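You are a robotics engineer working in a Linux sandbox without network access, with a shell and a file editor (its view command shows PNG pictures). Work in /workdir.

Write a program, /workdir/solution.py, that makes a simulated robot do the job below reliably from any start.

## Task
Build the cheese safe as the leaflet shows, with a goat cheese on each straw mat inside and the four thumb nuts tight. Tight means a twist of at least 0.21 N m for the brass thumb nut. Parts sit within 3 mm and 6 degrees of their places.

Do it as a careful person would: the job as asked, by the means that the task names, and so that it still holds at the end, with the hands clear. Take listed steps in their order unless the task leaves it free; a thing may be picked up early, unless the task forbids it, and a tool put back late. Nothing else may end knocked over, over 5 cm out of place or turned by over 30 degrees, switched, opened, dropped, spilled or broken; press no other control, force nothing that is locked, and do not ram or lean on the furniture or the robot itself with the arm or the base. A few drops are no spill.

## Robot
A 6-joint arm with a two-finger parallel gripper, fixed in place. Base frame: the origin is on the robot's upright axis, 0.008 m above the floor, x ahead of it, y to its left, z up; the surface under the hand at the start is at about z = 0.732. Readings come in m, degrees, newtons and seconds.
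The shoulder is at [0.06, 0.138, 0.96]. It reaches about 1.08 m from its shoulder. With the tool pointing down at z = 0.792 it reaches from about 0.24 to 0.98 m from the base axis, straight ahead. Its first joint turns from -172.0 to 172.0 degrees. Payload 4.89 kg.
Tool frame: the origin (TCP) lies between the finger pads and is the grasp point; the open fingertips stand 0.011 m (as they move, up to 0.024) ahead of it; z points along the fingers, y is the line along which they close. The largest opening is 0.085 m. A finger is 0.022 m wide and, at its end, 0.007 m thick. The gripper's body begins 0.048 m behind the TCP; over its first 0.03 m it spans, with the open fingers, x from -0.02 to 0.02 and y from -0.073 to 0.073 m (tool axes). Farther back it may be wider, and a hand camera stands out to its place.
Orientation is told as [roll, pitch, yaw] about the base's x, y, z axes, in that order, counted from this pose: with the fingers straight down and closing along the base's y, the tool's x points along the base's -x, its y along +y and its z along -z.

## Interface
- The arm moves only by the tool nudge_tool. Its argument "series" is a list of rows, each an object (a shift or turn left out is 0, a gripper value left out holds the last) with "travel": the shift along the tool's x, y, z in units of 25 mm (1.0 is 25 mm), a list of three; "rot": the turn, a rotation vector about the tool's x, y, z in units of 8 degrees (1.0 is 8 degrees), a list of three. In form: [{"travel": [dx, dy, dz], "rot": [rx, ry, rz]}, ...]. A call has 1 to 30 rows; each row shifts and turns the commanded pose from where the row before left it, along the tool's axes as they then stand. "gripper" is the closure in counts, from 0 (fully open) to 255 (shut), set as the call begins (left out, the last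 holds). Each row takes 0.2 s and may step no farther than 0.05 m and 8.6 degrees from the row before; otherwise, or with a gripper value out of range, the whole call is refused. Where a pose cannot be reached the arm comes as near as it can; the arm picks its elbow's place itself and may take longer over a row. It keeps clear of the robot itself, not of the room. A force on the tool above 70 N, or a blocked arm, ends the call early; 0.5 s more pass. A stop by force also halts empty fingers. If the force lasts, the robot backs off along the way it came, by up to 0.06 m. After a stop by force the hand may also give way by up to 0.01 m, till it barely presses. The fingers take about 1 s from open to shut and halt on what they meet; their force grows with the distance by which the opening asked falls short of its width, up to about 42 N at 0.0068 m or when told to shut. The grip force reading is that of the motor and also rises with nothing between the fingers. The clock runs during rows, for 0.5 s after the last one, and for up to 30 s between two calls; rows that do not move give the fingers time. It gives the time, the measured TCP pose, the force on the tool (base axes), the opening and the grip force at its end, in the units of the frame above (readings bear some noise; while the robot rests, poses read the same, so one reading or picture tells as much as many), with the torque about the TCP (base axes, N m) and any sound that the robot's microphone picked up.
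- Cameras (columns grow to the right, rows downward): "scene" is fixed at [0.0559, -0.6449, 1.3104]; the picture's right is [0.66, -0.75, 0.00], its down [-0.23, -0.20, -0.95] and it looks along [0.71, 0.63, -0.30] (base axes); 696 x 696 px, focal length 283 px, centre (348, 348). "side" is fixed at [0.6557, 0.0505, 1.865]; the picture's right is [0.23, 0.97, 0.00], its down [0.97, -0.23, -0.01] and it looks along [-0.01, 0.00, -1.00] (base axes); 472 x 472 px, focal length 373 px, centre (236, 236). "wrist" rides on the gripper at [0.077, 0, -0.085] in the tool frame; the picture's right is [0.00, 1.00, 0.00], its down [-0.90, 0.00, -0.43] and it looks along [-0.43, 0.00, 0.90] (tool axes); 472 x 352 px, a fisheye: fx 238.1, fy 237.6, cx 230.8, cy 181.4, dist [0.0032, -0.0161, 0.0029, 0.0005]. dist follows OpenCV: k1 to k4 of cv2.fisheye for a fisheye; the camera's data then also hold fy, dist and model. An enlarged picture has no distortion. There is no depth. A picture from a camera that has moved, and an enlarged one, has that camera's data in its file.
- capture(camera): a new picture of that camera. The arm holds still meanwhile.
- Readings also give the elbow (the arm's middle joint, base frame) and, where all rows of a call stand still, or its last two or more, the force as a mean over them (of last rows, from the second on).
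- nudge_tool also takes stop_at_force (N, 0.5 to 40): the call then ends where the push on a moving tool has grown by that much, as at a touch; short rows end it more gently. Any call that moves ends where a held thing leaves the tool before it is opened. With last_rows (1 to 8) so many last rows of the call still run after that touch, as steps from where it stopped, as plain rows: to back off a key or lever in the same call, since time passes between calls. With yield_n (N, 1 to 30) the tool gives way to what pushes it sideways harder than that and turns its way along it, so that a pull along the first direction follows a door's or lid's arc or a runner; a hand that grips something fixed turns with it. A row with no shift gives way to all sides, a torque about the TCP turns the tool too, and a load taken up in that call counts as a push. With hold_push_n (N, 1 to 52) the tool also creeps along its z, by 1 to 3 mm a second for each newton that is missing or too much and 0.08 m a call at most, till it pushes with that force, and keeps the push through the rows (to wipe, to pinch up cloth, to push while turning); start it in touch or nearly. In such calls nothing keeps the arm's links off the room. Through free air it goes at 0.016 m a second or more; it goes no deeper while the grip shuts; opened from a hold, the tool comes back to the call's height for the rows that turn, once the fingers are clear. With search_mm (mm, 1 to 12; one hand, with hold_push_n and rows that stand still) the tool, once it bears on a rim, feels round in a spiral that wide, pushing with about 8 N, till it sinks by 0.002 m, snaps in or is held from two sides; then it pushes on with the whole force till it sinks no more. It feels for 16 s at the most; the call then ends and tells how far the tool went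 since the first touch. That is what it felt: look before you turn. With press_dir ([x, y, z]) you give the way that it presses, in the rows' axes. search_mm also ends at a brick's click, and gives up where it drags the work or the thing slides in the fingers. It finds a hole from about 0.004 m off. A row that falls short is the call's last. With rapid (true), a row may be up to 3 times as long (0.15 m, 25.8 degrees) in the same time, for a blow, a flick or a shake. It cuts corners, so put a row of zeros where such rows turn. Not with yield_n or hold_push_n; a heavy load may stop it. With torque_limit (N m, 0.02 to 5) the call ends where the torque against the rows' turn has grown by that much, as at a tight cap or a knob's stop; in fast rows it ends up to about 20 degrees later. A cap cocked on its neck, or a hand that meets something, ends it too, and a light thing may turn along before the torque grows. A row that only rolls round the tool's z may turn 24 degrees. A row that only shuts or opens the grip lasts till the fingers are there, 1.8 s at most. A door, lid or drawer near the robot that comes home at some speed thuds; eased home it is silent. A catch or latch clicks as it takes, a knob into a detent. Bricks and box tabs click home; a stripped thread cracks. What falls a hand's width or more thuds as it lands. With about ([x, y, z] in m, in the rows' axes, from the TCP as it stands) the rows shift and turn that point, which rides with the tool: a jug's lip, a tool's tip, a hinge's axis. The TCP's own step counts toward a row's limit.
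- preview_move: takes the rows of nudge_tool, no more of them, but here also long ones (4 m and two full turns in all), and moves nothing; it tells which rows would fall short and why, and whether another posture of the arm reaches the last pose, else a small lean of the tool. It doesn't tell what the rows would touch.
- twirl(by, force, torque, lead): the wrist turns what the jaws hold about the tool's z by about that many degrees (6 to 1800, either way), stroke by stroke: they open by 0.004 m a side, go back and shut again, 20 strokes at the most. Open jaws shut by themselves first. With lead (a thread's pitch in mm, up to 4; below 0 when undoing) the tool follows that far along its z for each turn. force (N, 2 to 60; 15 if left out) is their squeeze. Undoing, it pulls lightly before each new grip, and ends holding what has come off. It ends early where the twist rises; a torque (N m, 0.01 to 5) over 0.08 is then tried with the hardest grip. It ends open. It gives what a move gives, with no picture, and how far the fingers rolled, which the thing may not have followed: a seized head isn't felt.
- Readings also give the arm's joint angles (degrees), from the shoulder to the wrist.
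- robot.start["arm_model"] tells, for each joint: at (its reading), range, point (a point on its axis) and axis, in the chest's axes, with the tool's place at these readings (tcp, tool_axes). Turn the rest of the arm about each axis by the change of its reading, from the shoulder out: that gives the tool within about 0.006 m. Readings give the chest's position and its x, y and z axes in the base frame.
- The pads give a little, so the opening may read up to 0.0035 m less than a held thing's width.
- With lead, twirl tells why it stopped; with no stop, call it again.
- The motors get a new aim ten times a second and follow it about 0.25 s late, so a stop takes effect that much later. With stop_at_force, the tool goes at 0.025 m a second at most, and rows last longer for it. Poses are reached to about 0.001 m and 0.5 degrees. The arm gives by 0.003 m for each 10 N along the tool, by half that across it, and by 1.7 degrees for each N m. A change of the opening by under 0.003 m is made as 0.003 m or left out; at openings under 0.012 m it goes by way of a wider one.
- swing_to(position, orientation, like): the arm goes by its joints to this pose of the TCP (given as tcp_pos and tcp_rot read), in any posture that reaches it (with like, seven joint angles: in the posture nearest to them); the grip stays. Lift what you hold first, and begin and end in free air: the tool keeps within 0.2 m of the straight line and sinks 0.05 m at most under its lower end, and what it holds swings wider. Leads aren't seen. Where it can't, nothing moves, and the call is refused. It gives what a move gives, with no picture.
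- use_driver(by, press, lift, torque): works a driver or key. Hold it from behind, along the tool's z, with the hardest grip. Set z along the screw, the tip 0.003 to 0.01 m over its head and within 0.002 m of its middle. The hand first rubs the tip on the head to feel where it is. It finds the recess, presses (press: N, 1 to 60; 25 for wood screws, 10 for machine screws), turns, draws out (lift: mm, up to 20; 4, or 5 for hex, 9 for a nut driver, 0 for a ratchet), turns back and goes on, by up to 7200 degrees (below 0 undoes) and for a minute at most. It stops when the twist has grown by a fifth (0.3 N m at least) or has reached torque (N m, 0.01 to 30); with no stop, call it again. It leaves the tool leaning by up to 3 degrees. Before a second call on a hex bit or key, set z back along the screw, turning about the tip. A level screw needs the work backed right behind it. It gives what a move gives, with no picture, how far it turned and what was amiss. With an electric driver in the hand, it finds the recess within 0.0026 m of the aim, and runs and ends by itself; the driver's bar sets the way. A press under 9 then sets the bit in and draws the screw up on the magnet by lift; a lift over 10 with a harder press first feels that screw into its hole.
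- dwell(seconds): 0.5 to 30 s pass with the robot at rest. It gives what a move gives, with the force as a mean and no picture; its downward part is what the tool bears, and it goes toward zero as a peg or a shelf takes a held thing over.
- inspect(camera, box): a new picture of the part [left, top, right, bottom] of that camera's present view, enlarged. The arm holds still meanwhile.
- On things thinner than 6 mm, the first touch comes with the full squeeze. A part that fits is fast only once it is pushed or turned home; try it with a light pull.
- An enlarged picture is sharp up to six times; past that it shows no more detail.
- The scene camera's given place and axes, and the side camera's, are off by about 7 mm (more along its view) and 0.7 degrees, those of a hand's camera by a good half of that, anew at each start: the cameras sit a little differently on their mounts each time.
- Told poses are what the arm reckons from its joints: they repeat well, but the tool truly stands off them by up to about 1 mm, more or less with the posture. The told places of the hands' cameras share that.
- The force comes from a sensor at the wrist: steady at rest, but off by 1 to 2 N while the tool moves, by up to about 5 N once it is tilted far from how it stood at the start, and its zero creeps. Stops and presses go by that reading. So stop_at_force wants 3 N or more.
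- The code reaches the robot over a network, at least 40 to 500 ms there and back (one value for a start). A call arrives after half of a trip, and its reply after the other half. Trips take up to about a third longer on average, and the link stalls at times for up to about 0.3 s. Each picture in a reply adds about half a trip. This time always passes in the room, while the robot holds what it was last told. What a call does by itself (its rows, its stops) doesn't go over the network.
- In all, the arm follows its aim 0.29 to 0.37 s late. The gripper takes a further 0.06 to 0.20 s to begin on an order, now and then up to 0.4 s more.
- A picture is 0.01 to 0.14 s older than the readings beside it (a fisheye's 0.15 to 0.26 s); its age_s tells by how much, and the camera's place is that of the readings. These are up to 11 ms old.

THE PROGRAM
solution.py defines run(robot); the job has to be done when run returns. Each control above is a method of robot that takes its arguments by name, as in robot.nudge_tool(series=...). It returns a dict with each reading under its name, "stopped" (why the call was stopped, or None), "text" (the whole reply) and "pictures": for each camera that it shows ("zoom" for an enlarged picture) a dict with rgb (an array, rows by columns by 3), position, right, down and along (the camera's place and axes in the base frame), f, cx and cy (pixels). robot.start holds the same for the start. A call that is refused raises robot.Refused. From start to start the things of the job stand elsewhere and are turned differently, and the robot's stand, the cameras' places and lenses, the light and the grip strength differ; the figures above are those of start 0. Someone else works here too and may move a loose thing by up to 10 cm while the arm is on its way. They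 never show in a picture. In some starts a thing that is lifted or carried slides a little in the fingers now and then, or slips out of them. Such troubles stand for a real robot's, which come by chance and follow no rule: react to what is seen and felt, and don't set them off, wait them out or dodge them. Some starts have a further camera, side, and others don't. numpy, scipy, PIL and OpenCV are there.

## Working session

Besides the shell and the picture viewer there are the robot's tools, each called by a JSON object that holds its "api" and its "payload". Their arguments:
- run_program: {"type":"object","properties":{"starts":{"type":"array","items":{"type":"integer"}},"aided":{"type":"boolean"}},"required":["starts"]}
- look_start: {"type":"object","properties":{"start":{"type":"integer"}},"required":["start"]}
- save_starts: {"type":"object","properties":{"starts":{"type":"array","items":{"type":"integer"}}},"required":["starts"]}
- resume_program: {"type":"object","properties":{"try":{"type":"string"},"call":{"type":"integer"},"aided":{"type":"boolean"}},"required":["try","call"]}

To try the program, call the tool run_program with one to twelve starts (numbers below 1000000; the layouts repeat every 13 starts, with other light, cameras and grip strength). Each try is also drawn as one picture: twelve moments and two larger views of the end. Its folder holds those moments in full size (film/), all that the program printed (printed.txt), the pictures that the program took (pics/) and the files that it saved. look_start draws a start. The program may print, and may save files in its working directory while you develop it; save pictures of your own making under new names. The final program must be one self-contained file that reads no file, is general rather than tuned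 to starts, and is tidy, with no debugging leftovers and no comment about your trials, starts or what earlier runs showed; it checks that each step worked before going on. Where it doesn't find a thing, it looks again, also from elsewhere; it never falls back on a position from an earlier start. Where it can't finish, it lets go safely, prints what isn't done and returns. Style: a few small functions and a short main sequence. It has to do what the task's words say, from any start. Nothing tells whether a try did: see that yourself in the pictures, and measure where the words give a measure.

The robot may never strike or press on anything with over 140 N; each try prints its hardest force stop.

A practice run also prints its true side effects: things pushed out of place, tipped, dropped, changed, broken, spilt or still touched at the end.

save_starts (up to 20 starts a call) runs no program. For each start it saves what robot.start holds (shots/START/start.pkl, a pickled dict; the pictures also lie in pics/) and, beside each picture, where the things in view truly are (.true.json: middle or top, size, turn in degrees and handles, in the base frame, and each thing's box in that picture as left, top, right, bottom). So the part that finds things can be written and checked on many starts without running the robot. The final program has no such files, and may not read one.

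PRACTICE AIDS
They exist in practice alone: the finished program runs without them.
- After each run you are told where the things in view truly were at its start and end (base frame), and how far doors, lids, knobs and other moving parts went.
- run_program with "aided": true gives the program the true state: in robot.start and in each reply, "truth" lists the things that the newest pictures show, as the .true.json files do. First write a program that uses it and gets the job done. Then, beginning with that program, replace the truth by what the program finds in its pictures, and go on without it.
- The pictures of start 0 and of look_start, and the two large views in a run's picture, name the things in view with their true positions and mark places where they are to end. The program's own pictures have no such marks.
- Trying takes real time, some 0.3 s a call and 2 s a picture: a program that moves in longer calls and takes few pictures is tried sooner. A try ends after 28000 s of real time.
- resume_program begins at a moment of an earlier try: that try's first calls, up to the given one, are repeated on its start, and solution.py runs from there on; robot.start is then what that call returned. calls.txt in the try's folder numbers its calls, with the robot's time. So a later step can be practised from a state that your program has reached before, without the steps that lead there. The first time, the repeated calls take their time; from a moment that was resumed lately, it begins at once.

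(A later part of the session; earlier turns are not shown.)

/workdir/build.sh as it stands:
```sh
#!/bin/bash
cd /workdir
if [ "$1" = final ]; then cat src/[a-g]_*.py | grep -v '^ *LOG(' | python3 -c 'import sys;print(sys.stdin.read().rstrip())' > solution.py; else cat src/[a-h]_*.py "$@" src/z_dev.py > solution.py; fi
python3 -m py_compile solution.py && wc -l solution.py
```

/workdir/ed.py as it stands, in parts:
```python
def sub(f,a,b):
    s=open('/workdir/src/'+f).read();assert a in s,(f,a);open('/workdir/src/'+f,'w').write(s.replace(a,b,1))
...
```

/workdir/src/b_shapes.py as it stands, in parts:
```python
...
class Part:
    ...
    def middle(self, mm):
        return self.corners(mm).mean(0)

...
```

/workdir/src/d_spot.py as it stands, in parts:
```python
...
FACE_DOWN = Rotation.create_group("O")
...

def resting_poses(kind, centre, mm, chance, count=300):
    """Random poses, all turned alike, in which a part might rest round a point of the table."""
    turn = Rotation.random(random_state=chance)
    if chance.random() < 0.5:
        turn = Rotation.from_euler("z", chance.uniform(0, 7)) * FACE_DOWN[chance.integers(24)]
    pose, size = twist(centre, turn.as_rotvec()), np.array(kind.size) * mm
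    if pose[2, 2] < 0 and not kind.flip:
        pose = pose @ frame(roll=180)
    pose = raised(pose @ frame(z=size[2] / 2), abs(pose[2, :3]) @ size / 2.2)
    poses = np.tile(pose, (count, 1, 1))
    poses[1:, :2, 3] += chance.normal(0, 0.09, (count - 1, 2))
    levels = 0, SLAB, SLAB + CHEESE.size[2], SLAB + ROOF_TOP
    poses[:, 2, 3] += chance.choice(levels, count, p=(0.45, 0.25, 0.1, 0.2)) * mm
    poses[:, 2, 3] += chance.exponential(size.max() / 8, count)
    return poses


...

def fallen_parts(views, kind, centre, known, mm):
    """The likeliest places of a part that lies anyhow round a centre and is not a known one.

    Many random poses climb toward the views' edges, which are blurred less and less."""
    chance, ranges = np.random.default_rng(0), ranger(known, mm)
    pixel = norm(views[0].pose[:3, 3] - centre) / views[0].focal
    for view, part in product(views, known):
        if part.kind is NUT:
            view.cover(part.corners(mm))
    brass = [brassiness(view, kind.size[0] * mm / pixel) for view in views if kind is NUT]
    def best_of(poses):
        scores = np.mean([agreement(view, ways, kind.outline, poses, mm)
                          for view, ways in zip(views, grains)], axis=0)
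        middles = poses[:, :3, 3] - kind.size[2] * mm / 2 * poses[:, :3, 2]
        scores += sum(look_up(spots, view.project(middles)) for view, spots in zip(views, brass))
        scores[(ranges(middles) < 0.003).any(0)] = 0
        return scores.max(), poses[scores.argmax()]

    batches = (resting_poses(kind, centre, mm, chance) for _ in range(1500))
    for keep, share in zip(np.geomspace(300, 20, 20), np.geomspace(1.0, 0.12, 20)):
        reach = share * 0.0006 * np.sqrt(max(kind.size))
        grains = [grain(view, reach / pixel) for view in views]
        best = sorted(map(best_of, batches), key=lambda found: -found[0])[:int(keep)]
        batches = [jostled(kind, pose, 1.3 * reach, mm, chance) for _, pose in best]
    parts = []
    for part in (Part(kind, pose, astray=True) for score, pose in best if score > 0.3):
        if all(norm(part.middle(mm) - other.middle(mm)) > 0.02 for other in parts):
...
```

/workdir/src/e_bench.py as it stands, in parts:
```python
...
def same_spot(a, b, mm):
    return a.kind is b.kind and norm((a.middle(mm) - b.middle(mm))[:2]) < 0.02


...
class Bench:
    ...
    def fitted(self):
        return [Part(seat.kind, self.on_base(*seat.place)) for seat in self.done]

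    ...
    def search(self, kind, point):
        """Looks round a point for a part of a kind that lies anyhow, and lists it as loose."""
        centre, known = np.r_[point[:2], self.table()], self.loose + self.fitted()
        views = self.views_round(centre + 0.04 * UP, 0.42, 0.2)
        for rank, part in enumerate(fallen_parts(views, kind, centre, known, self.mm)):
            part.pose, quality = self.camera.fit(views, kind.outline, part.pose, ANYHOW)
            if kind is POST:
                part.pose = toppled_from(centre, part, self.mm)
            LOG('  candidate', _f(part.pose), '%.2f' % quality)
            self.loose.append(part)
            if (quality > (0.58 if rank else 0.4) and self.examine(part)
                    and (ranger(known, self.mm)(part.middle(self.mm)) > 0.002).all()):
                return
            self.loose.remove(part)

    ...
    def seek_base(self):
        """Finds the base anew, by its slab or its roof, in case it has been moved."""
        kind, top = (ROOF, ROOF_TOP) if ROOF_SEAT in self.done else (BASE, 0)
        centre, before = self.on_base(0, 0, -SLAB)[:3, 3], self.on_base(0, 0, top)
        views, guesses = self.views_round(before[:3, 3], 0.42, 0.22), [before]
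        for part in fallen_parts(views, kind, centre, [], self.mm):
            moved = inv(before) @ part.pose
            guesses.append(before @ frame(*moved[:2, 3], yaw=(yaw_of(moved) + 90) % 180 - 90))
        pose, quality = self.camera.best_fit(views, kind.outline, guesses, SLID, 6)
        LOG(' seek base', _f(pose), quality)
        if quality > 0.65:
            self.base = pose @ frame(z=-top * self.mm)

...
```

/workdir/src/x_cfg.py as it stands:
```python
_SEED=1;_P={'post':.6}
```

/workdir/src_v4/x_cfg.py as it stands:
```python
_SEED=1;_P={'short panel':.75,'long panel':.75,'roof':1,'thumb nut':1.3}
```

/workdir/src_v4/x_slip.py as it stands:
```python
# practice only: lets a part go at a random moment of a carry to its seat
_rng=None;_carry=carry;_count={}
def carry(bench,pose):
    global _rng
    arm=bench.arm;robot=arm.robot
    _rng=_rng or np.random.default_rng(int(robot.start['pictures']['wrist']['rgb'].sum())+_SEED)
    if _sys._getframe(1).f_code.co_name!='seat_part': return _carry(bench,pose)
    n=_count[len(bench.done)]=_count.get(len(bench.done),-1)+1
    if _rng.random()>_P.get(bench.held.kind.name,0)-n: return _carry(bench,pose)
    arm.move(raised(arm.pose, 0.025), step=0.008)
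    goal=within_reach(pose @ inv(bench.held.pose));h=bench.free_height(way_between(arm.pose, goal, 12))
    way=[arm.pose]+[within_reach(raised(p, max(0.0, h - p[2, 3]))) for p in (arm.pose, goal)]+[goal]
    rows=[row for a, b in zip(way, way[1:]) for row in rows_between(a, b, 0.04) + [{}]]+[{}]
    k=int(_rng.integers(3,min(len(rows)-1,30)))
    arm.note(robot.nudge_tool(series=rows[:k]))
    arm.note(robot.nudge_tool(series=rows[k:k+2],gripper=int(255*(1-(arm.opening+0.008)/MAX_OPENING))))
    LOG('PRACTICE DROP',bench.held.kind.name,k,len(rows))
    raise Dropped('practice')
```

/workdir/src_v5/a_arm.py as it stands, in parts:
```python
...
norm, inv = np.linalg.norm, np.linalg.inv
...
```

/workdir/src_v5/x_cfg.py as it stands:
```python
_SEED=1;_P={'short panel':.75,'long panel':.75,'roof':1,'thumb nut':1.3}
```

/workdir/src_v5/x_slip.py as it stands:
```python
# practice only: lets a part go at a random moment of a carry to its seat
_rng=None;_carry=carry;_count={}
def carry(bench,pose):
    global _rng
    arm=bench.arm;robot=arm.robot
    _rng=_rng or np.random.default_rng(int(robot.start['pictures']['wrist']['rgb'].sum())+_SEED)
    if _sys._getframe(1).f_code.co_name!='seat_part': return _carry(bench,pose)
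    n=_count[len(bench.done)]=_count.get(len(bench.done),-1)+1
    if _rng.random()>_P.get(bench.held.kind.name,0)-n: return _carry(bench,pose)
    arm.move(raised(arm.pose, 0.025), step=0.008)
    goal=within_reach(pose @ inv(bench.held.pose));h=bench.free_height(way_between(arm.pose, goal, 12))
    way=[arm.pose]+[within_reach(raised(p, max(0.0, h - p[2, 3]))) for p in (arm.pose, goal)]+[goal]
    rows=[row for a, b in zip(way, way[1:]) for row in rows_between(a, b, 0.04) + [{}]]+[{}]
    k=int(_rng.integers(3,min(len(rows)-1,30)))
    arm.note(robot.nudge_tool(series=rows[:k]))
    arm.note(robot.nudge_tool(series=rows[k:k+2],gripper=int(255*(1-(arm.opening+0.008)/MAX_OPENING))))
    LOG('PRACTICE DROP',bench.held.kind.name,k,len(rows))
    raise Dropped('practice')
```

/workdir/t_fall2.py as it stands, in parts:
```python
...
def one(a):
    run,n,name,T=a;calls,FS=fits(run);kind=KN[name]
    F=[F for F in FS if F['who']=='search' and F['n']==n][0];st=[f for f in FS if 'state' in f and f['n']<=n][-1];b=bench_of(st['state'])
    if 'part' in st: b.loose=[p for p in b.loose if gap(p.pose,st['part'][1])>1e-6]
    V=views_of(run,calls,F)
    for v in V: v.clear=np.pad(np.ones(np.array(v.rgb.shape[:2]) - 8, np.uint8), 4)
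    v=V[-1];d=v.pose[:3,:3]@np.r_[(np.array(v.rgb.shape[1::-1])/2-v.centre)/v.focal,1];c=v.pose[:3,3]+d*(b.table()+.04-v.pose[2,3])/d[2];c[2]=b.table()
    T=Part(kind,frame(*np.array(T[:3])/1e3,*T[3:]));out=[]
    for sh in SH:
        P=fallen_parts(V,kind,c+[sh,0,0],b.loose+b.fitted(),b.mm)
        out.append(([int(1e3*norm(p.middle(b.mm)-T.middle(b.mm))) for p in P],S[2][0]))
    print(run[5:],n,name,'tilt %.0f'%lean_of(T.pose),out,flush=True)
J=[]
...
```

```bash
cd /workdir && python3 - <<'EOF'
from ed import *
sub('d_spot.py','''def resting_poses(kind, centre, mm, chance, count=300):''','''def resting_poses(kind, centre, mm, chance, upright, count=300):''')
sub('d_spot.py','''    turn = Rotation.random(random_state=chance)
    if chance.random() < 0.5:
        turn = Rotation.from_euler("z", chance.uniform(0, 7)) * FACE_DOWN[chance.integers(24)]
''','''    turn, face = Rotation.from_euler("z", chance.uniform(0, 7)), FACE_DOWN[chance.integers(24)]
    if not upright:
        turn *= face if chance.random() < 0.5 else Rotation.random(random_state=chance)
''')
sub('d_spot.py','def fallen_parts(views, kind, centre, known, mm):','def fallen_parts(views, kind, centre, known, mm, upright):')
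sub('d_spot.py','"""The likeliest places of a part that lies anyhow round a centre and is not a known one.','"""The likeliest places round a centre of a part, upright or anyhow, that is not a known one.')
sub('d_spot.py','resting_poses(kind, centre, mm, chance) for','resting_poses(kind, centre, mm, chance, upright) for')
sub('e_bench.py','''        for rank, part in enumerate(fallen_parts(views, kind, centre, known, self.mm)):
''','''        guesses = (part for upright in (False, True)
                   for part in fallen_parts(views, kind, centre, known, self.mm, upright))
        for rank, part in enumerate(guesses):
''')
sub('e_bench.py','fallen_parts(views, kind, centre, [], self.mm):','fallen_parts(views, kind, centre, [], self.mm, upright=True):')
s=open('t_fall2.py').read()
s=s.replace('''        P=fallen_parts(V,kind,c+[sh,0,0],b.loose+b.fitted(),b.mm)
        out.append(([int(1e3*norm(p.middle(b.mm)-T.middle(b.mm))) for p in P],S[2][0]))
''','''      for up in (False,True):
        P=fallen_parts(V,kind,c+[sh,0,0],[p for p in b.loose if not same_spot(p,T,b.mm)]+b.fitted(),b.mm,up)
        out.append((up,[int(1e3*norm(p.middle(b.mm)-T.middle(b.mm))) for p in P],S[2][0]))
        if min(out[-1][1]+[99])<12: break
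''')
open('t_fall2.py','w').write(s)
EOF
timeout 200 python3 t_fall2.py 2; timeout 370 python3 t_fall2.py '0[34][90]*'
```

```text
1
041_start2 367 post tilt 0 [(False, [155, 96, 103], '0.38'), (True, [0], '0.67'), (False, [139, 108, 110], '0.43'), (True, [0], '0.67'), (False, [109, 143, 108], '0.37'), (True, [0], '0.67'), (False, [133, 108, 119], '0.38'), (True, [0], '0.67')]
22
039_start222 454 thumb nut tilt 0 [(False, [1], '1.53')]
039_start228 80 cheese tilt 0 [(False, [1], '0.75')]
039_start228 395 long panel tilt 90 [(False, [1], '0.76')]
039_start228 120 cheese tilt 0 [(False, [1], '0.74')]
039_start228 562 long panel tilt 2 [(False, [5, 130], '0.64')]
039_start228 774 thumb nut tilt 42 [(False, [0], '1.41')]
039_start229 135 post tilt 0 [(False, [1, 70, 197], '0.55')]
039_start229 236 post tilt 90 [(False, [2], '0.69')]
039_start229 492 roof tilt 0 [(False, [0], '0.75')]
039_start229 539 roof tilt 0 [(False, [0], '0.75')]
039_start229 663 thumb nut tilt 0 [(False, [1], '1.24')]
039_start229 779 thumb nut tilt 0 [(False, [1], '1.46')]
039_start230 94 cheese tilt 1 [(False, [1], '0.68')]
039_start233 487 thumb nut tilt 90 [(False, [1], '1.50')]
040_start234 405 thumb nut tilt 1 [(False, [2], '1.30')]
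040_start236 371 roof tilt 0 [(False, [0], '0.76')]
040_start236 441 thumb nut tilt 0 [(False, [1], '1.43')]
040_start237 150 post tilt 0 [(False, [1, 212, 191], '0.70')]
040_start237 192 post tilt 90 [(False, [2], '0.69')]
040_start237 404 post tilt 90 [(False, [5, 195, 211], '0.47')]
040_start237 457 post tilt 0 [(False, [0, 176, 182], '0.68')]
040_start239 362 roof tilt 0 [(False, [0], '0.76')]
```

```bash
cd /workdir && echo "_SEED=1;_P={'post':.45,'thumb nut':.6,'cheese':.3}" > src/x_cfg.py; ./build.sh src/x_slip.py src/x_cfg.py
```

```text
1853 solution.py
```

{"api": "run_program", "payload": {"starts": [237,2,6,7,8,9]}}

```text
start 237: the program ran to its end; ended at 2834 s after 917 calls; force stops 0; side effects: safe nut3 was dropped, not set down; safe cheese0 was dropped, not set down; safe nut1 was dropped, not set down; picture: runs/042_start237/film.png
truly, at the start (base frame, m): grooved post middle [0.515, 0.444, 0.797], turned -56.0 degrees; grooved post middle [0.428, 0.454, 0.797], turned 28.0 degrees; grooved post middle [0.384, 0.519, 0.797], turned -171.0 degrees; grooved post middle [0.463, 0.565, 0.797], turned 102.0 degrees; short mesh panel middle [0.597, 0.501, 0.805], turned -72.0 degrees; short mesh panel middle [0.638, 0.514, 0.805], turned -72.0 degrees; long mesh panel middle [0.68, 0.527, 0.805], turned -72.0 degrees; long mesh panel middle [0.721, 0.541, 0.805], turned -72.0 degrees; round goat cheese middle [0.455, 0.042, 0.757], turned 120.0 degrees; round goat cheese middle [0.337, 0.171, 0.757], turned -42.0 degrees; cheese safe roof middle [0.73, -0.068, 0.761], turned -81.0 degrees; brass thumb nut middle [0.775, 0.347, 0.749], turned 168.0 degrees; brass thumb nut middle [0.403, 0.308, 0.749], turned -175.0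 degrees; brass thumb nut middle [0.429, 0.243, 0.749], turned 12.0 degrees; brass thumb nut middle [0.782, 0.26, 0.749], turned 31.0 degrees; cheese slate middle [0.547, 0.068, 0.744], turned -85.0 degrees
truly, at the end (base frame, m): grooved post middle [0.686, 0.207, 0.816], turned 95.0 degrees; grooved post middle [0.536, 0.372, 0.816], turned -83.0 degrees; grooved post middle [0.551, 0.196, 0.816], turned 5.0 degrees; grooved post middle [0.671, 0.383, 0.816], turned -85.0 degrees; short mesh panel middle [0.603, 0.377, 0.815], turned -175.0 degrees; short mesh panel middle [0.619, 0.201, 0.815], turned -175.0 degrees; long mesh panel middle [0.544, 0.284, 0.815], turned -85.0 degrees; long mesh panel middle [0.679, 0.296, 0.815], turned -85.0 degrees; round goat cheese middle [0.614, 0.251, 0.775], turned -69.0 degrees; round goat cheese middle [0.608, 0.33, 0.775], turned -44.0 degrees; cheese safe roof middle [0.611, 0.29, 0.894], turned 95.0 degrees; brass thumb nut middle [0.686, 0.208, 0.892], turned 18.0 degrees; brass thumb nut middle [0.671, 0.384, 0.892], turned 44.0 degrees; brass thumb nut middle [0.536, 0.372, 0.892], turned -14.0 degrees; brass thumb nut middle [0.551, 0.196, 0.892], turned -100.0 degrees; leaflet middle [0.961, 0.394, 0.873], turned -96.0 degrees
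Trying again: practice.
Trying again: practice.
Trying again: the long panel is not as it seemed.
Trying again: practice.
Trying again: a part slipped out of the fingers.
Trying again: the thumb nut cannot be gripped as it lies.
Trying again: a part slipped out of the fingers.
Trying again: a part slipped out of the fingers.
Trying again: practice.
The cheese safe is built.

start 2: the program ran to its end; ended at 2064 s after 698 calls; force stops 0; side effects: none; picture: runs/042_start2/film.png
truly, at the start (base frame, m): grooved post middle [0.487, 0.536, 0.798], turned -95.0 degrees; grooved post middle [0.398, 0.589, 0.798], turned 29.0 degrees; grooved post middle [0.326, 0.537, 0.798], turned -147.0 degrees; grooved post middle [0.542, 0.787, 0.798], turned 89.0 degrees; short mesh panel middle [0.574, 0.593, 0.805], turned -64.0 degrees; short mesh panel middle [0.61, 0.611, 0.805], turned -64.0 degrees; long mesh panel middle [0.647, 0.629, 0.805], turned -64.0 degrees; long mesh panel middle [0.684, 0.648, 0.805], turned -64.0 degrees; round goat cheese middle [0.397, 0.408, 0.759], turned -149.0 degrees; round goat cheese middle [0.386, 0.16, 0.759], turned 16.0 degrees; cheese safe roof middle [0.758, 0.14, 0.763], turned -157.0 degrees; brass thumb nut middle [0.268, 0.528, 0.752], turned 138.0 degrees; brass thumb nut middle [0.412, 0.497, 0.752], turned 109.0 degrees; brass thumb nut middle [0.733, 0.431, 0.752], turned 50.0 degrees; brass thumb nut middle [0.812, 0.436, 0.752], turned -27.0 degrees
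truly, at the end (base frame, m): grooved post middle [0.65, 0.315, 0.815], turned 97.0 degrees; grooved post middle [0.523, 0.301, 0.815], turned 8.0 degrees; grooved post middle [0.503, 0.466, 0.815], turned -82.0 degrees; grooved post middle [0.63, 0.481, 0.815], turned -84.0 degrees; short mesh panel middle [0.567, 0.474, 0.815], turned -174.0 degrees; short mesh panel middle [0.587, 0.309, 0.815], turned -174.0 degrees; long mesh panel middle [0.514, 0.384, 0.815], turned -83.0 degrees; long mesh panel middle [0.64, 0.397, 0.815], turned -83.0 degrees; round goat cheese middle [0.581, 0.354, 0.777], turned -91.0 degrees; round goat cheese middle [0.572, 0.429, 0.777], turned 77.0 degrees; cheese safe roof middle [0.577, 0.391, 0.889], turned -84.0 degrees; brass thumb nut middle [0.503, 0.466, 0.887], turned 134.0 degrees; brass thumb nut middle [0.523, 0.301, 0.887], turned 149.0 degrees; brass thumb nut middle [0.649, 0.315, 0.887], turned -34.0 degrees; brass thumb nut middle [0.63, 0.481, 0.887], turned 14.0 degrees; cheese safe base middle [0.576, 0.391, 0.816], turned -83.0 degrees
Trying again: a part slipped out of the fingers.
Trying again: practice.
Trying again: practice.
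Trying again: the long panel is not as it seemed.
Trying again: the long panel is not as it seemed.
Trying again: practice.
The cheese safe is built.

start 6: the program ran to its end; ended at 2456 s after 739 calls; force stops 0; side effects: none; picture: runs/042_start6/film.png
truly, at the start (base frame, m): grooved post middle [0.526, 0.13, 0.799], turned -135.0 degrees; grooved post middle [0.606, 0.253, 0.799], turned -10.0 degrees; grooved post middle [0.523, 0.368, 0.799], turned 139.0 degrees; grooved post middle [0.629, 0.394, 0.799], turned 62.0 degrees; short mesh panel middle [0.696, 0.327, 0.806], turned -105.0 degrees; short mesh panel middle [0.738, 0.316, 0.806], turned -105.0 degrees; long mesh panel middle [0.781, 0.304, 0.806], turned -105.0 degrees; long mesh panel middle [0.823, 0.292, 0.806], turned -105.0 degrees; round goat cheese middle [0.864, 0.035, 0.758], turned 144.0 degrees; round goat cheese middle [0.447, -0.235, 0.758], turned -150.0 degrees; cheese safe roof middle [0.742, -0.26, 0.762], turned 159.0 degrees; brass thumb nut middle [0.865, 0.226, 0.75], turned 141.0 degrees; brass thumb nut middle [0.493, 0.201, 0.75], turned 125.0 degrees; brass thumb nut middle [0.486, -0.066, 0.75], turned 4.0 degrees; brass thumb nut middle [0.573, 0.183, 0.75], turned 79.0 degrees
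truly, at the end (base frame, m): grooved post middle [0.634, 0.163, 0.817], turned -104.0 degrees; grooved post middle [0.721, -0.043, 0.817], turned 76.0 degrees; grooved post middle [0.588, -0.009, 0.817], turned -14.0 degrees; grooved post middle [0.765, 0.13, 0.817], turned 165.0 degrees; short mesh panel middle [0.699, 0.147, 0.817], turned 166.0 degrees; short mesh panel middle [0.654, -0.026, 0.817], turned 166.0 degrees; long mesh panel middle [0.61, 0.077, 0.817], turned -105.0 degrees; long mesh panel middle [0.742, 0.043, 0.817], turned -104.0 degrees; round goat cheese middle [0.686, 0.1, 0.777], turned 120.0 degrees; round goat cheese middle [0.667, 0.021, 0.777], turned -23.0 degrees; cheese safe roof middle [0.677, 0.06, 0.896], turned -104.0 degrees; brass thumb nut middle [0.765, 0.13, 0.894], turned 32.0 degrees; brass thumb nut middle [0.589, -0.009, 0.894], turned 4.0 degrees; brass thumb nut middle [0.633, 0.164, 0.894], turned -88.0 degrees; brass thumb nut middle [0.721, -0.043, 0.894], turned 54.0 degrees; panel stand middle [0.76, 0.31, 0.755], turned -105.0 degrees
Trying again: the cheese is not as it seemed.
Trying again: practice.
Trying again: practice.
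Trying again: practice.
Trying again: a part slipped out of the fingers.
The cheese safe is built.

start 7: the program ran to its end; ended at 2233 s after 700 calls; force stops 0; side effects: none; picture: runs/042_start7/film.png
truly, at the start (base frame, m): grooved post middle [0.419, 0.469, 0.791], turned -57.0 degrees; grooved post middle [0.35, 0.568, 0.791], turned 2.0 degrees; grooved post middle [0.367, 0.615, 0.791], turned -174.0 degrees; grooved post middle [0.38, 0.701, 0.791], turned 68.0 degrees; short mesh panel middle [0.489, 0.652, 0.798], turned -107.0 degrees; short mesh panel middle [0.526, 0.64, 0.798], turned -107.0 degrees; long mesh panel middle [0.563, 0.628, 0.798], turned -107.0 degrees; long mesh panel middle [0.6, 0.617, 0.798], turned -107.0 degrees; round goat cheese middle [0.72, 0.339, 0.755], turned 45.0 degrees; round goat cheese middle [0.377, 0.209, 0.755], turned -121.0 degrees; cheese safe roof middle [0.685, 0.167, 0.759], turned 77.0 degrees; brass thumb nut middle [0.318, 0.402, 0.748], turned -152.0 degrees; brass thumb nut middle [0.73, 0.554, 0.748], turned -53.0 degrees; brass thumb nut middle [0.372, 0.524, 0.748], turned 137.0 degrees; brass thumb nut middle [0.752, 0.427, 0.748], turned -51.0 degrees; cheese slate middle [0.496, 0.178, 0.744], turned -82.0 degrees
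truly, at the end (base frame, m): grooved post middle [0.482, 0.472, 0.808], turned -79.0 degrees; grooved post middle [0.502, 0.316, 0.808], turned 7.0 degrees; grooved post middle [0.621, 0.333, 0.808], turned 97.0 degrees; grooved post middle [0.601, 0.489, 0.808], turned -172.0 degrees; short mesh panel middle [0.541, 0.48, 0.808], turned -172.0 degrees; short mesh panel middle [0.562, 0.324, 0.808], turned -172.0 degrees; long mesh panel middle [0.493, 0.394, 0.808], turned -83.0 degrees; long mesh panel middle [0.611, 0.411, 0.808], turned -83.0 degrees; round goat cheese middle [0.557, 0.367, 0.772], turned 92.0 degrees; round goat cheese middle [0.547, 0.437, 0.772], turned -110.0 degrees; cheese safe roof middle [0.552, 0.403, 0.877], turned 98.0 degrees; brass thumb nut middle [0.482, 0.472, 0.876], turned -30.0 degrees; brass thumb nut middle [0.622, 0.332, 0.876], turned 47.0 degrees; brass thumb nut middle [0.502, 0.316, 0.876], turned -85.0 degrees; brass thumb nut middle [0.601, 0.488, 0.876], turned -62.0 degrees; cheese safe base middle [0.552, 0.402, 0.809], turned -82.0 degrees
Trying again: practice.
Trying again: practice.
Trying again: the fingers met something beside the thumb nut.
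Trying again: practice.
The cheese safe is built.

start 8: the program ran to its end; ended at 2896 s after 780 calls; force stops 0; side effects: none; picture: runs/042_start8/film.png
truly, at the start (base frame, m): grooved post middle [0.502, 0.444, 0.795], turned -104.0 degrees; grooved post middle [0.454, 0.483, 0.795], turned -8.0 degrees; grooved post middle [0.534, 0.526, 0.795], turned 164.0 degrees; grooved post middle [0.523, 0.594, 0.795], turned 83.0 degrees; short mesh panel middle [0.676, 0.542, 0.802], turned -109.0 degrees; short mesh panel middle [0.714, 0.529, 0.802], turned -109.0 degrees; long mesh panel middle [0.752, 0.516, 0.802], turned -109.0 degrees; long mesh panel middle [0.79, 0.503, 0.802], turned -109.0 degrees; round goat cheese middle [0.427, 0.198, 0.758], turned -35.0 degrees; round goat cheese middle [0.371, 0.018, 0.758], turned 125.0 degrees; cheese safe roof middle [0.747, -0.058, 0.762], turned 14.0 degrees; brass thumb nut middle [0.399, 0.323, 0.751], turned -155.0 degrees; brass thumb nut middle [0.47, 0.36, 0.751], turned 14.0 degrees; brass thumb nut middle [0.524, -0.056, 0.751], turned 58.0 degrees; brass thumb nut middle [0.356, 0.189, 0.751], turned -170.0 degrees
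truly, at the end (base frame, m): grooved post middle [0.575, 0.192, 0.812], turned -5.0 degrees; grooved post middle [0.59, 0.354, 0.812], turned -91.0 degrees; grooved post middle [0.698, 0.181, 0.812], turned 85.0 degrees; grooved post middle [0.713, 0.343, 0.812], turned 175.0 degrees; short mesh panel middle [0.652, 0.348, 0.812], turned 174.0 degrees; short mesh panel middle [0.637, 0.187, 0.812], turned 175.0 degrees; long mesh panel middle [0.583, 0.273, 0.812], turned -96.0 degrees; long mesh panel middle [0.706, 0.262, 0.812], turned -96.0 degrees; round goat cheese middle [0.641, 0.232, 0.775], turned 58.0 degrees; round goat cheese middle [0.648, 0.304, 0.775], turned 58.0 degrees; cheese safe roof middle [0.644, 0.268, 0.884], turned 85.0 degrees; brass thumb nut middle [0.575, 0.193, 0.882], turned 56.0 degrees; brass thumb nut middle [0.713, 0.343, 0.882], turned 178.0 degrees; brass thumb nut middle [0.699, 0.182, 0.882], turned -30.0 degrees; brass thumb nut middle [0.59, 0.354, 0.882], turned -38.0 degrees; panel stand middle [0.733, 0.523, 0.755], turned -109.0 degrees
Trying again: practice.
Trying again: practice.
Trying again: practice.
Trying again: practice.
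Trying again: practice.
The cheese safe is built.

start 9: the program ran to its end; ended at 2346 s after 776 calls; force stops 0; side effects: none; picture: runs/042_start9/film.png
truly, at the start (base frame, m): grooved post middle [0.524, 0.418, 0.793], turned -90.0 degrees; grooved post middle [0.417, 0.445, 0.793], turned -16.0 degrees; grooved post middle [0.423, 0.507, 0.793], turned 172.0 degrees; grooved post middle [0.427, 0.563, 0.793], turned 77.0 degrees; short mesh panel middle [0.577, 0.522, 0.8], turned -76.0 degrees; short mesh panel middle [0.617, 0.532, 0.8], turned -76.0 degrees; long mesh panel middle [0.657, 0.542, 0.8], turned -76.0 degrees; long mesh panel middle [0.698, 0.553, 0.8], turned -76.0 degrees; round goat cheese middle [0.387, 0.042, 0.754], turned 29.0 degrees; round goat cheese middle [0.481, 0.089, 0.758], turned -104.0 degrees; cheese safe roof middle [0.741, -0.06, 0.758], turned -142.0 degrees; brass thumb nut middle [0.469, 0.18, 0.747], turned -50.0 degrees; brass thumb nut middle [0.411, 0.184, 0.747], turned 83.0 degrees; brass thumb nut middle [0.753, 0.143, 0.747], turned -39.0 degrees; brass thumb nut middle [0.43, 0.356, 0.747], turned 124.0 degrees; cheese safe base middle [0.614, 0.253, 0.811], turned -91.0 degrees
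truly, at the end (base frame, m): grooved post middle [0.677, 0.169, 0.811], turned 89.0 degrees; grooved post middle [0.55, 0.338, 0.811], turned -94.0 degrees; grooved post middle [0.548, 0.17, 0.811], turned -1.0 degrees; grooved post middle [0.679, 0.337, 0.811], turned 179.0 degrees; short mesh panel middle [0.614, 0.337, 0.81], turned 180.0 degrees; short mesh panel middle [0.612, 0.17, 0.81], turned 180.0 degrees; long mesh panel middle [0.549, 0.253, 0.81], turned -90.0 degrees; long mesh panel middle [0.678, 0.252, 0.81], turned -91.0 degrees; round goat cheese middle [0.613, 0.29, 0.772], turned 19.0 degrees; round goat cheese middle [0.612, 0.216, 0.772], turned -14.0 degrees; cheese safe roof middle [0.613, 0.254, 0.885], turned -90.0 degrees; brass thumb nut middle [0.548, 0.17, 0.883], turned 19.0 degrees; brass thumb nut middle [0.55, 0.338, 0.883], turned -1.0 degrees; brass thumb nut middle [0.678, 0.337, 0.883], turned -73.0 degrees; brass thumb nut middle [0.677, 0.169, 0.883], turned -128.0 degrees; cheese safe base middle [0.613, 0.253, 0.811], turned -91.0 degrees
Trying again: the cheese is not as it seemed.
Trying again: a part slipped out of the fingers.
Trying again: practice.
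Trying again: practice.
Trying again: a part slipped out of the fingers.
Trying again: practice.
Trying again: practice.
The cheese safe is built.
```

```bash
cd /workdir && python3 rec.py '042_start237' | cut -c1-140;  python3 rec.py '042_start2' | cut -c1-140; grep -h -B4 "not as it seemed" runs/042_start*/dev.txt | grep -v "spot post" | cut -c1-170
```

```text
== 042_start237
71 DROP cheese 10 31
89 examine cheese (517 78 780|0 0 -120) 0.98 
103 examine cheese (517 77 781|0 1 -66) 0.99 
103 plan 11 (517 78 778|180 -1 155) (0 0 -3|-180 0 -180) 52 False
229 DROP post 12 21
247 examine post (440 406 753|-90 -90 108) 0.97 
263 examine post (440 406 752|-139 -90 157) 0.99 
263 plan 205 (446 408 765|-180 0 -162) (6 0 13|0 90 0) 27 (428 454 854|0 0 118)
276 put (0 1 -2|0 0 0) F[1.1 1.1 1.4] 
291 examine post (429 450 854|0 -5 117) 0.33 
307 examine post (425 459 854|0 0 118) 1.00 
315 examine post (425 459 854|0 0 118) 0.99 
315 plan 2 (425 459 846|-180 0 -152) (0 0 -8|180 0 90) 27 False
448 TROUBLE the long panel is not as it seemed (735 518 894|0 0 108)
466 examine long panel (727 543 861|0 0 108) 0.96 
466 plan 2 (735 518 855|180 0 -72) (-26 0 -7|-180 0 -180) 6 False
557 DROP thumb nut 6 16
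575 examine thumb nut (331 407 740|180 0 180) 1.00 
585 examine thumb nut (331 407 740|-180 0 180) 1.00 
585 plan 419 (322 405 770|-180 30 -167) (6 0 31|0 -30 180) 26 (402 317 753|-90 90 0)
598 put (2 0 1|0 0 0) F[ 0.2 -1.9 0.2] 
610 examine thumb nut (403 317 753|88 87 179) 0.88 
610 plan 225 (403 325 767|-180 30 90) (0 0 17|-180 60 -180) 26 (428 454 758|0 0 58)
618 TROUBLE a part slipped out of the fingers (421 401 982|-44 10 -12)
636 examine thumb nut (509 226 753|90 86 12) 0.89 
646 examine thumb nut (509 226 753|92 84 15) 0.89 
646 TROUBLE the thumb nut cannot be gripped as it lies (595 241 993|-1 2 0)
662 TROUBLE a part slipped out of the fingers (782 261 974|0 0 150)
680 examine thumb nut (783 263 757|0 0 60) 1.00 
690 examine thumb nut (783 263 757|0 0 0) 1.00 
690 plan 25 (782 263 770|180 0 -44) (0 0 13|180 0 180) 26 False
748 examine thumb nut (509 226 753|90 86 13) 0.89 
748 plan 988 (497 236 770|-150 0 -78) (12 0 20|-180 -90 0) 26 (420 459 753|-148 90 0)
753 down False (0 0 -1|0 0 0) [0.7 0.3 0.2]
756 TROUBLE a part slipped out of the fingers (496 236 932|-30 0 102)
774 examine thumb nut (374 528 753|-79 88 122) 0.90 
784 examine thumb nut (374 528 753|-79 85 121) 0.91 
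784 plan 220 (366 525 768|180 29 -160) (0 0 17|180 60 180) 26 (428 454 758|0 0 58)
797 put (0 0 -1|0 0 0) F[-2.3 0.9 1.3] 
809 examine thumb nut (428 454 758|1 0 58) 1.00 
809 plan 22 (428 454 771|179 0 -136) (0 0 13|180 0 180) 26 False
818 DROP thumb nut 9 18
836 examine thumb nut (521 616 739|180 0 180) 1.00 
846 examine thumb nut (521 616 739|180 0 180) 1.00 
846 plan 423 (511 618 769|180 30 169) (6 0 31|0 -30 180) 26 (428 463 753|-88 90 0)
859 put (0 0 1|0 -1 0) F[ 0.5 -1.6 0.9] 
871 examine thumb nut (432 463 753|-29 90 59) 0.89 
871 plan 222 (433 471 767|180 30 88) (0 0 17|-180 60 -180) 26 (428 454 758|0 0 58)
884 put (-1 0 -1|0 0 0) F[-1.2 0.3 1.9] 
896 examine thumb nut (427 454 758|1 0 0) 1.00 
896 plan 22 (427 454 770|179 0 -147) (0 0 13|180 0 180) 26 False
== 042_start2
45 TROUBLE a part slipped out of the fingers (523 354 949|0 0 8)
63 examine cheese (477 288 775|0 0 120) 0.99 
75 examine cheese (477 287 775|0 0 123) 1.00 
75 plan 44 (474 287 773|180 15 -171) (-3 0 -1|-180 -15 -180) 49 False
164 DROP post 15 17
182 examine post (523 301 876|-1 0 -3) 0.96 
194 examine post (523 302 876|0 0 -3) 0.97 
194 plan 6 (523 301 869|-180 0 177) (0 0 -7|180 0 180) 25 False
268 DROP post 11 22
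286 examine post (447 523 756|123 -90 -94) 0.98 
302 examine post (447 523 756|101 -89 -72) 0.96 
302 plan 221 (448 524 772|179 15 -151) (6 0 15|-180 75 -180) 25 (398 408 851|0 0 91)
315 put (-1 0 -2|0 0 0) F[-1.6 -0.6 0.3] 
329 examine post (398 411 851|0 0 91) 1.00 
329 plan 3 (398 411 844|180 0 -179) (0 0 -7|180 0 90) 25 False
435 TROUBLE the long panel is not as it seemed (665 611 892|0 0 116)
451 TROUBLE the long panel is not as it seemed (703 628 892|0 0 116)
469 examine long panel (654 633 858|0 0 116) 0.97 
469 plan 6 (665 610 852|-180 0 -64) (-25 0 -6|-180 0 -180) 6 False
506 examine long panel (692 651 857|-2 0 116) 0.99 
506 plan 2 (703 629 852|-178 0 -64) (-25 0 -6|-180 0 -180) 6 False
570 DROP thumb nut 4 17
588 examine thumb nut (268 527 760|0 0 0) 1.00 
598 examine thumb nut (268 526 760|0 0 0) 1.00 
598 plan 27 (269 526 777|180 0 -123) (0 0 17|-180 0 -180) 25 False
430/931    spot long panel (653.75 632.81 857.66 | 0.00 0.00 115.98) 0.84 1.00
430/931    spot long panel (690.83 650.88 857.61 | 0.00 0.00 115.93) 0.87 0.63
430/931  plan 13 (664.59 610.56 852.15 | 180.00 -0.00 -64.02) (-24.75 0.00 -5.51 | 180.00 0.00 180.00) 6 False
435/944  take long panel (653.57 632.60 857.30 | 0.12 -0.55 115.98) (-0.11 0.25 -0.36 | 0.12 -0.55 0.00) 0.73 
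435/944 TROUBLE the long panel is not as it seemed (664.9 610.6 891.5 | -0.1 0.0 115.9)
--
447/965    spot long panel (653.77 632.40 857.57 | -0.00 0.00 115.95) 0.85 1.00
447/965    spot long panel (690.93 650.49 857.80 | 0.00 -0.00 115.92) 0.86 1.00
447/965  plan 8 (701.75 628.23 852.30 | 180.00 0.00 -64.08) (-24.75 0.00 -5.51 | 180.00 0.00 180.00) 6 False
451/973  take long panel (691.08 650.83 857.40 | -0.29 0.14 115.86) (0.24 -0.28 -0.40 | -0.29 0.14 -0.06) 0.65 
451/973 TROUBLE the long panel is not as it seemed (702.6 628.0 892.3 | 0.0 0.3 115.8)
--
442/984   grooves -0.77 -0.02 0.11 span 150.27
444/989    spot long panel (726.88 543.19 861.04 | -0.00 -0.00 107.90) 0.82 1.00
444/989  plan 2 (734.96 518.20 854.41 | -180.00 0.00 -72.10) (-26.26 0.00 -6.64 | 180.00 0.00 180.00) 6 False
448/997  take long panel (727.19 543.48 860.55 | -0.28 0.14 108.02) (0.18 -0.38 -0.49 | -0.28 0.14 0.12) 0.67 
448/997 TROUBLE the long panel is not as it seemed (735.4 518.0 893.9 | -0.1 -0.1 108.0)
--
34/95  track (676.77 60.26 759.58 | 0.06 0.07 75.74)
36/99    spot cheese (446.65 -235.73 774.35 | -0.00 0.00 0.02) 0.93 1.00
36/99  plan 7 (446.65 -235.73 771.26 | -180.00 0.00 120.02) (-0.00 0.00 -3.09 | 180.00 0.00 180.00) 53 False
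40/106  take cheese (446.59 -235.63 775.41 | -0.00 0.00 0.56) (-0.06 0.10 1.07 | -0.00 0.00 0.54) 0.00 
40/106 TROUBLE the cheese is not as it seemed (446.9 -235.9 811.2 | 0.1 0.2 -60.1)
--
59/142  track (612.68 253.52 756.47 | 0.01 0.09 89.49)
61/146    spot cheese (479.51 89.62 774.17 | -0.00 -0.00 -0.34) 0.91 0.70
61/146  plan 12 (479.51 89.62 772.30 | -180.00 0.00 149.66) (-0.00 0.00 -1.87 | 180.00 0.00 180.00) 50 False
65/152  take cheese (479.56 89.97 775.01 | -0.01 -0.01 -6.01) (0.05 0.35 0.85 | -0.01 -0.01 -5.68) 0.50 
65/152 TROUBLE the cheese is not as it seemed (479.3 89.6 811.9 | 0.0 0.2 -30.3)
```

```bash
cd /workdir && rm -rf src_v6 && cp -r src src_v6 && ./build.sh final && awk 'length>100{print FILENAME": "FNR}' solution.py; grep -n "LOG\|TRUE(\|WHERE\|_R\b\|_f(\|open(\|truth\|practice\|pickle\|imwrite" solution.py; python3 -m pyflakes solution.py 2>&1 | head; python3 - <<'EOF'
import ast,re
s=open('solution.py').read();t=ast.parse(s)
names=set()
for n in ast.walk(t):
    if isinstance(n,(ast.FunctionDef,ast.ClassDef)): names.add(n.name)
    if isinstance(n,ast.alias): names.add(n.asname or n.name)
for n in t.body:
    if isinstance(n,ast.Assign):
        for x in n.targets:
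            for y in ast.walk(x):
                if isinstance(y,ast.Name): names.add(y.id)
print('used once:',[n for n in names if len(re.findall(r'\b'+n+r'\b',s))<2])
print(sorted([(n.end_lineno-n.lineno+1,n.name) for n in ast.walk(t) if isinstance(n,ast.FunctionDef)])[-5:])
import builtins,symtable
g=set(symtable.symtable(s,'s','exec').get_identifiers())
top={x.get_name() for x in symtable.symtable(s,'s','exec').get_symbols() if x.is_assigned() or x.is_imported() or x.is_namespace()}
def walk(tb):
    for x in tb.get_symbols():
        if x.is_global() and x.get_name() not in top and not hasattr(builtins,x.get_name()): print('undefined',x.get_name(),tb.get_name())
    for c in tb.get_children(): walk(c)
walk(symtable.symtable(s,'s','exec'))
EOF
md5sum solution.py
```

```text
1735 solution.py
python3.13: No module named pyflakes
used once: []
[(20, 'examine'), (20, 'fallen_grips'), (22, 'fetch'), (30, 'fallen_parts'), (33, 'fit')]
undefined self top
undefined mm top
a8861415beeacad305559f260fd50d27  solution.py
```

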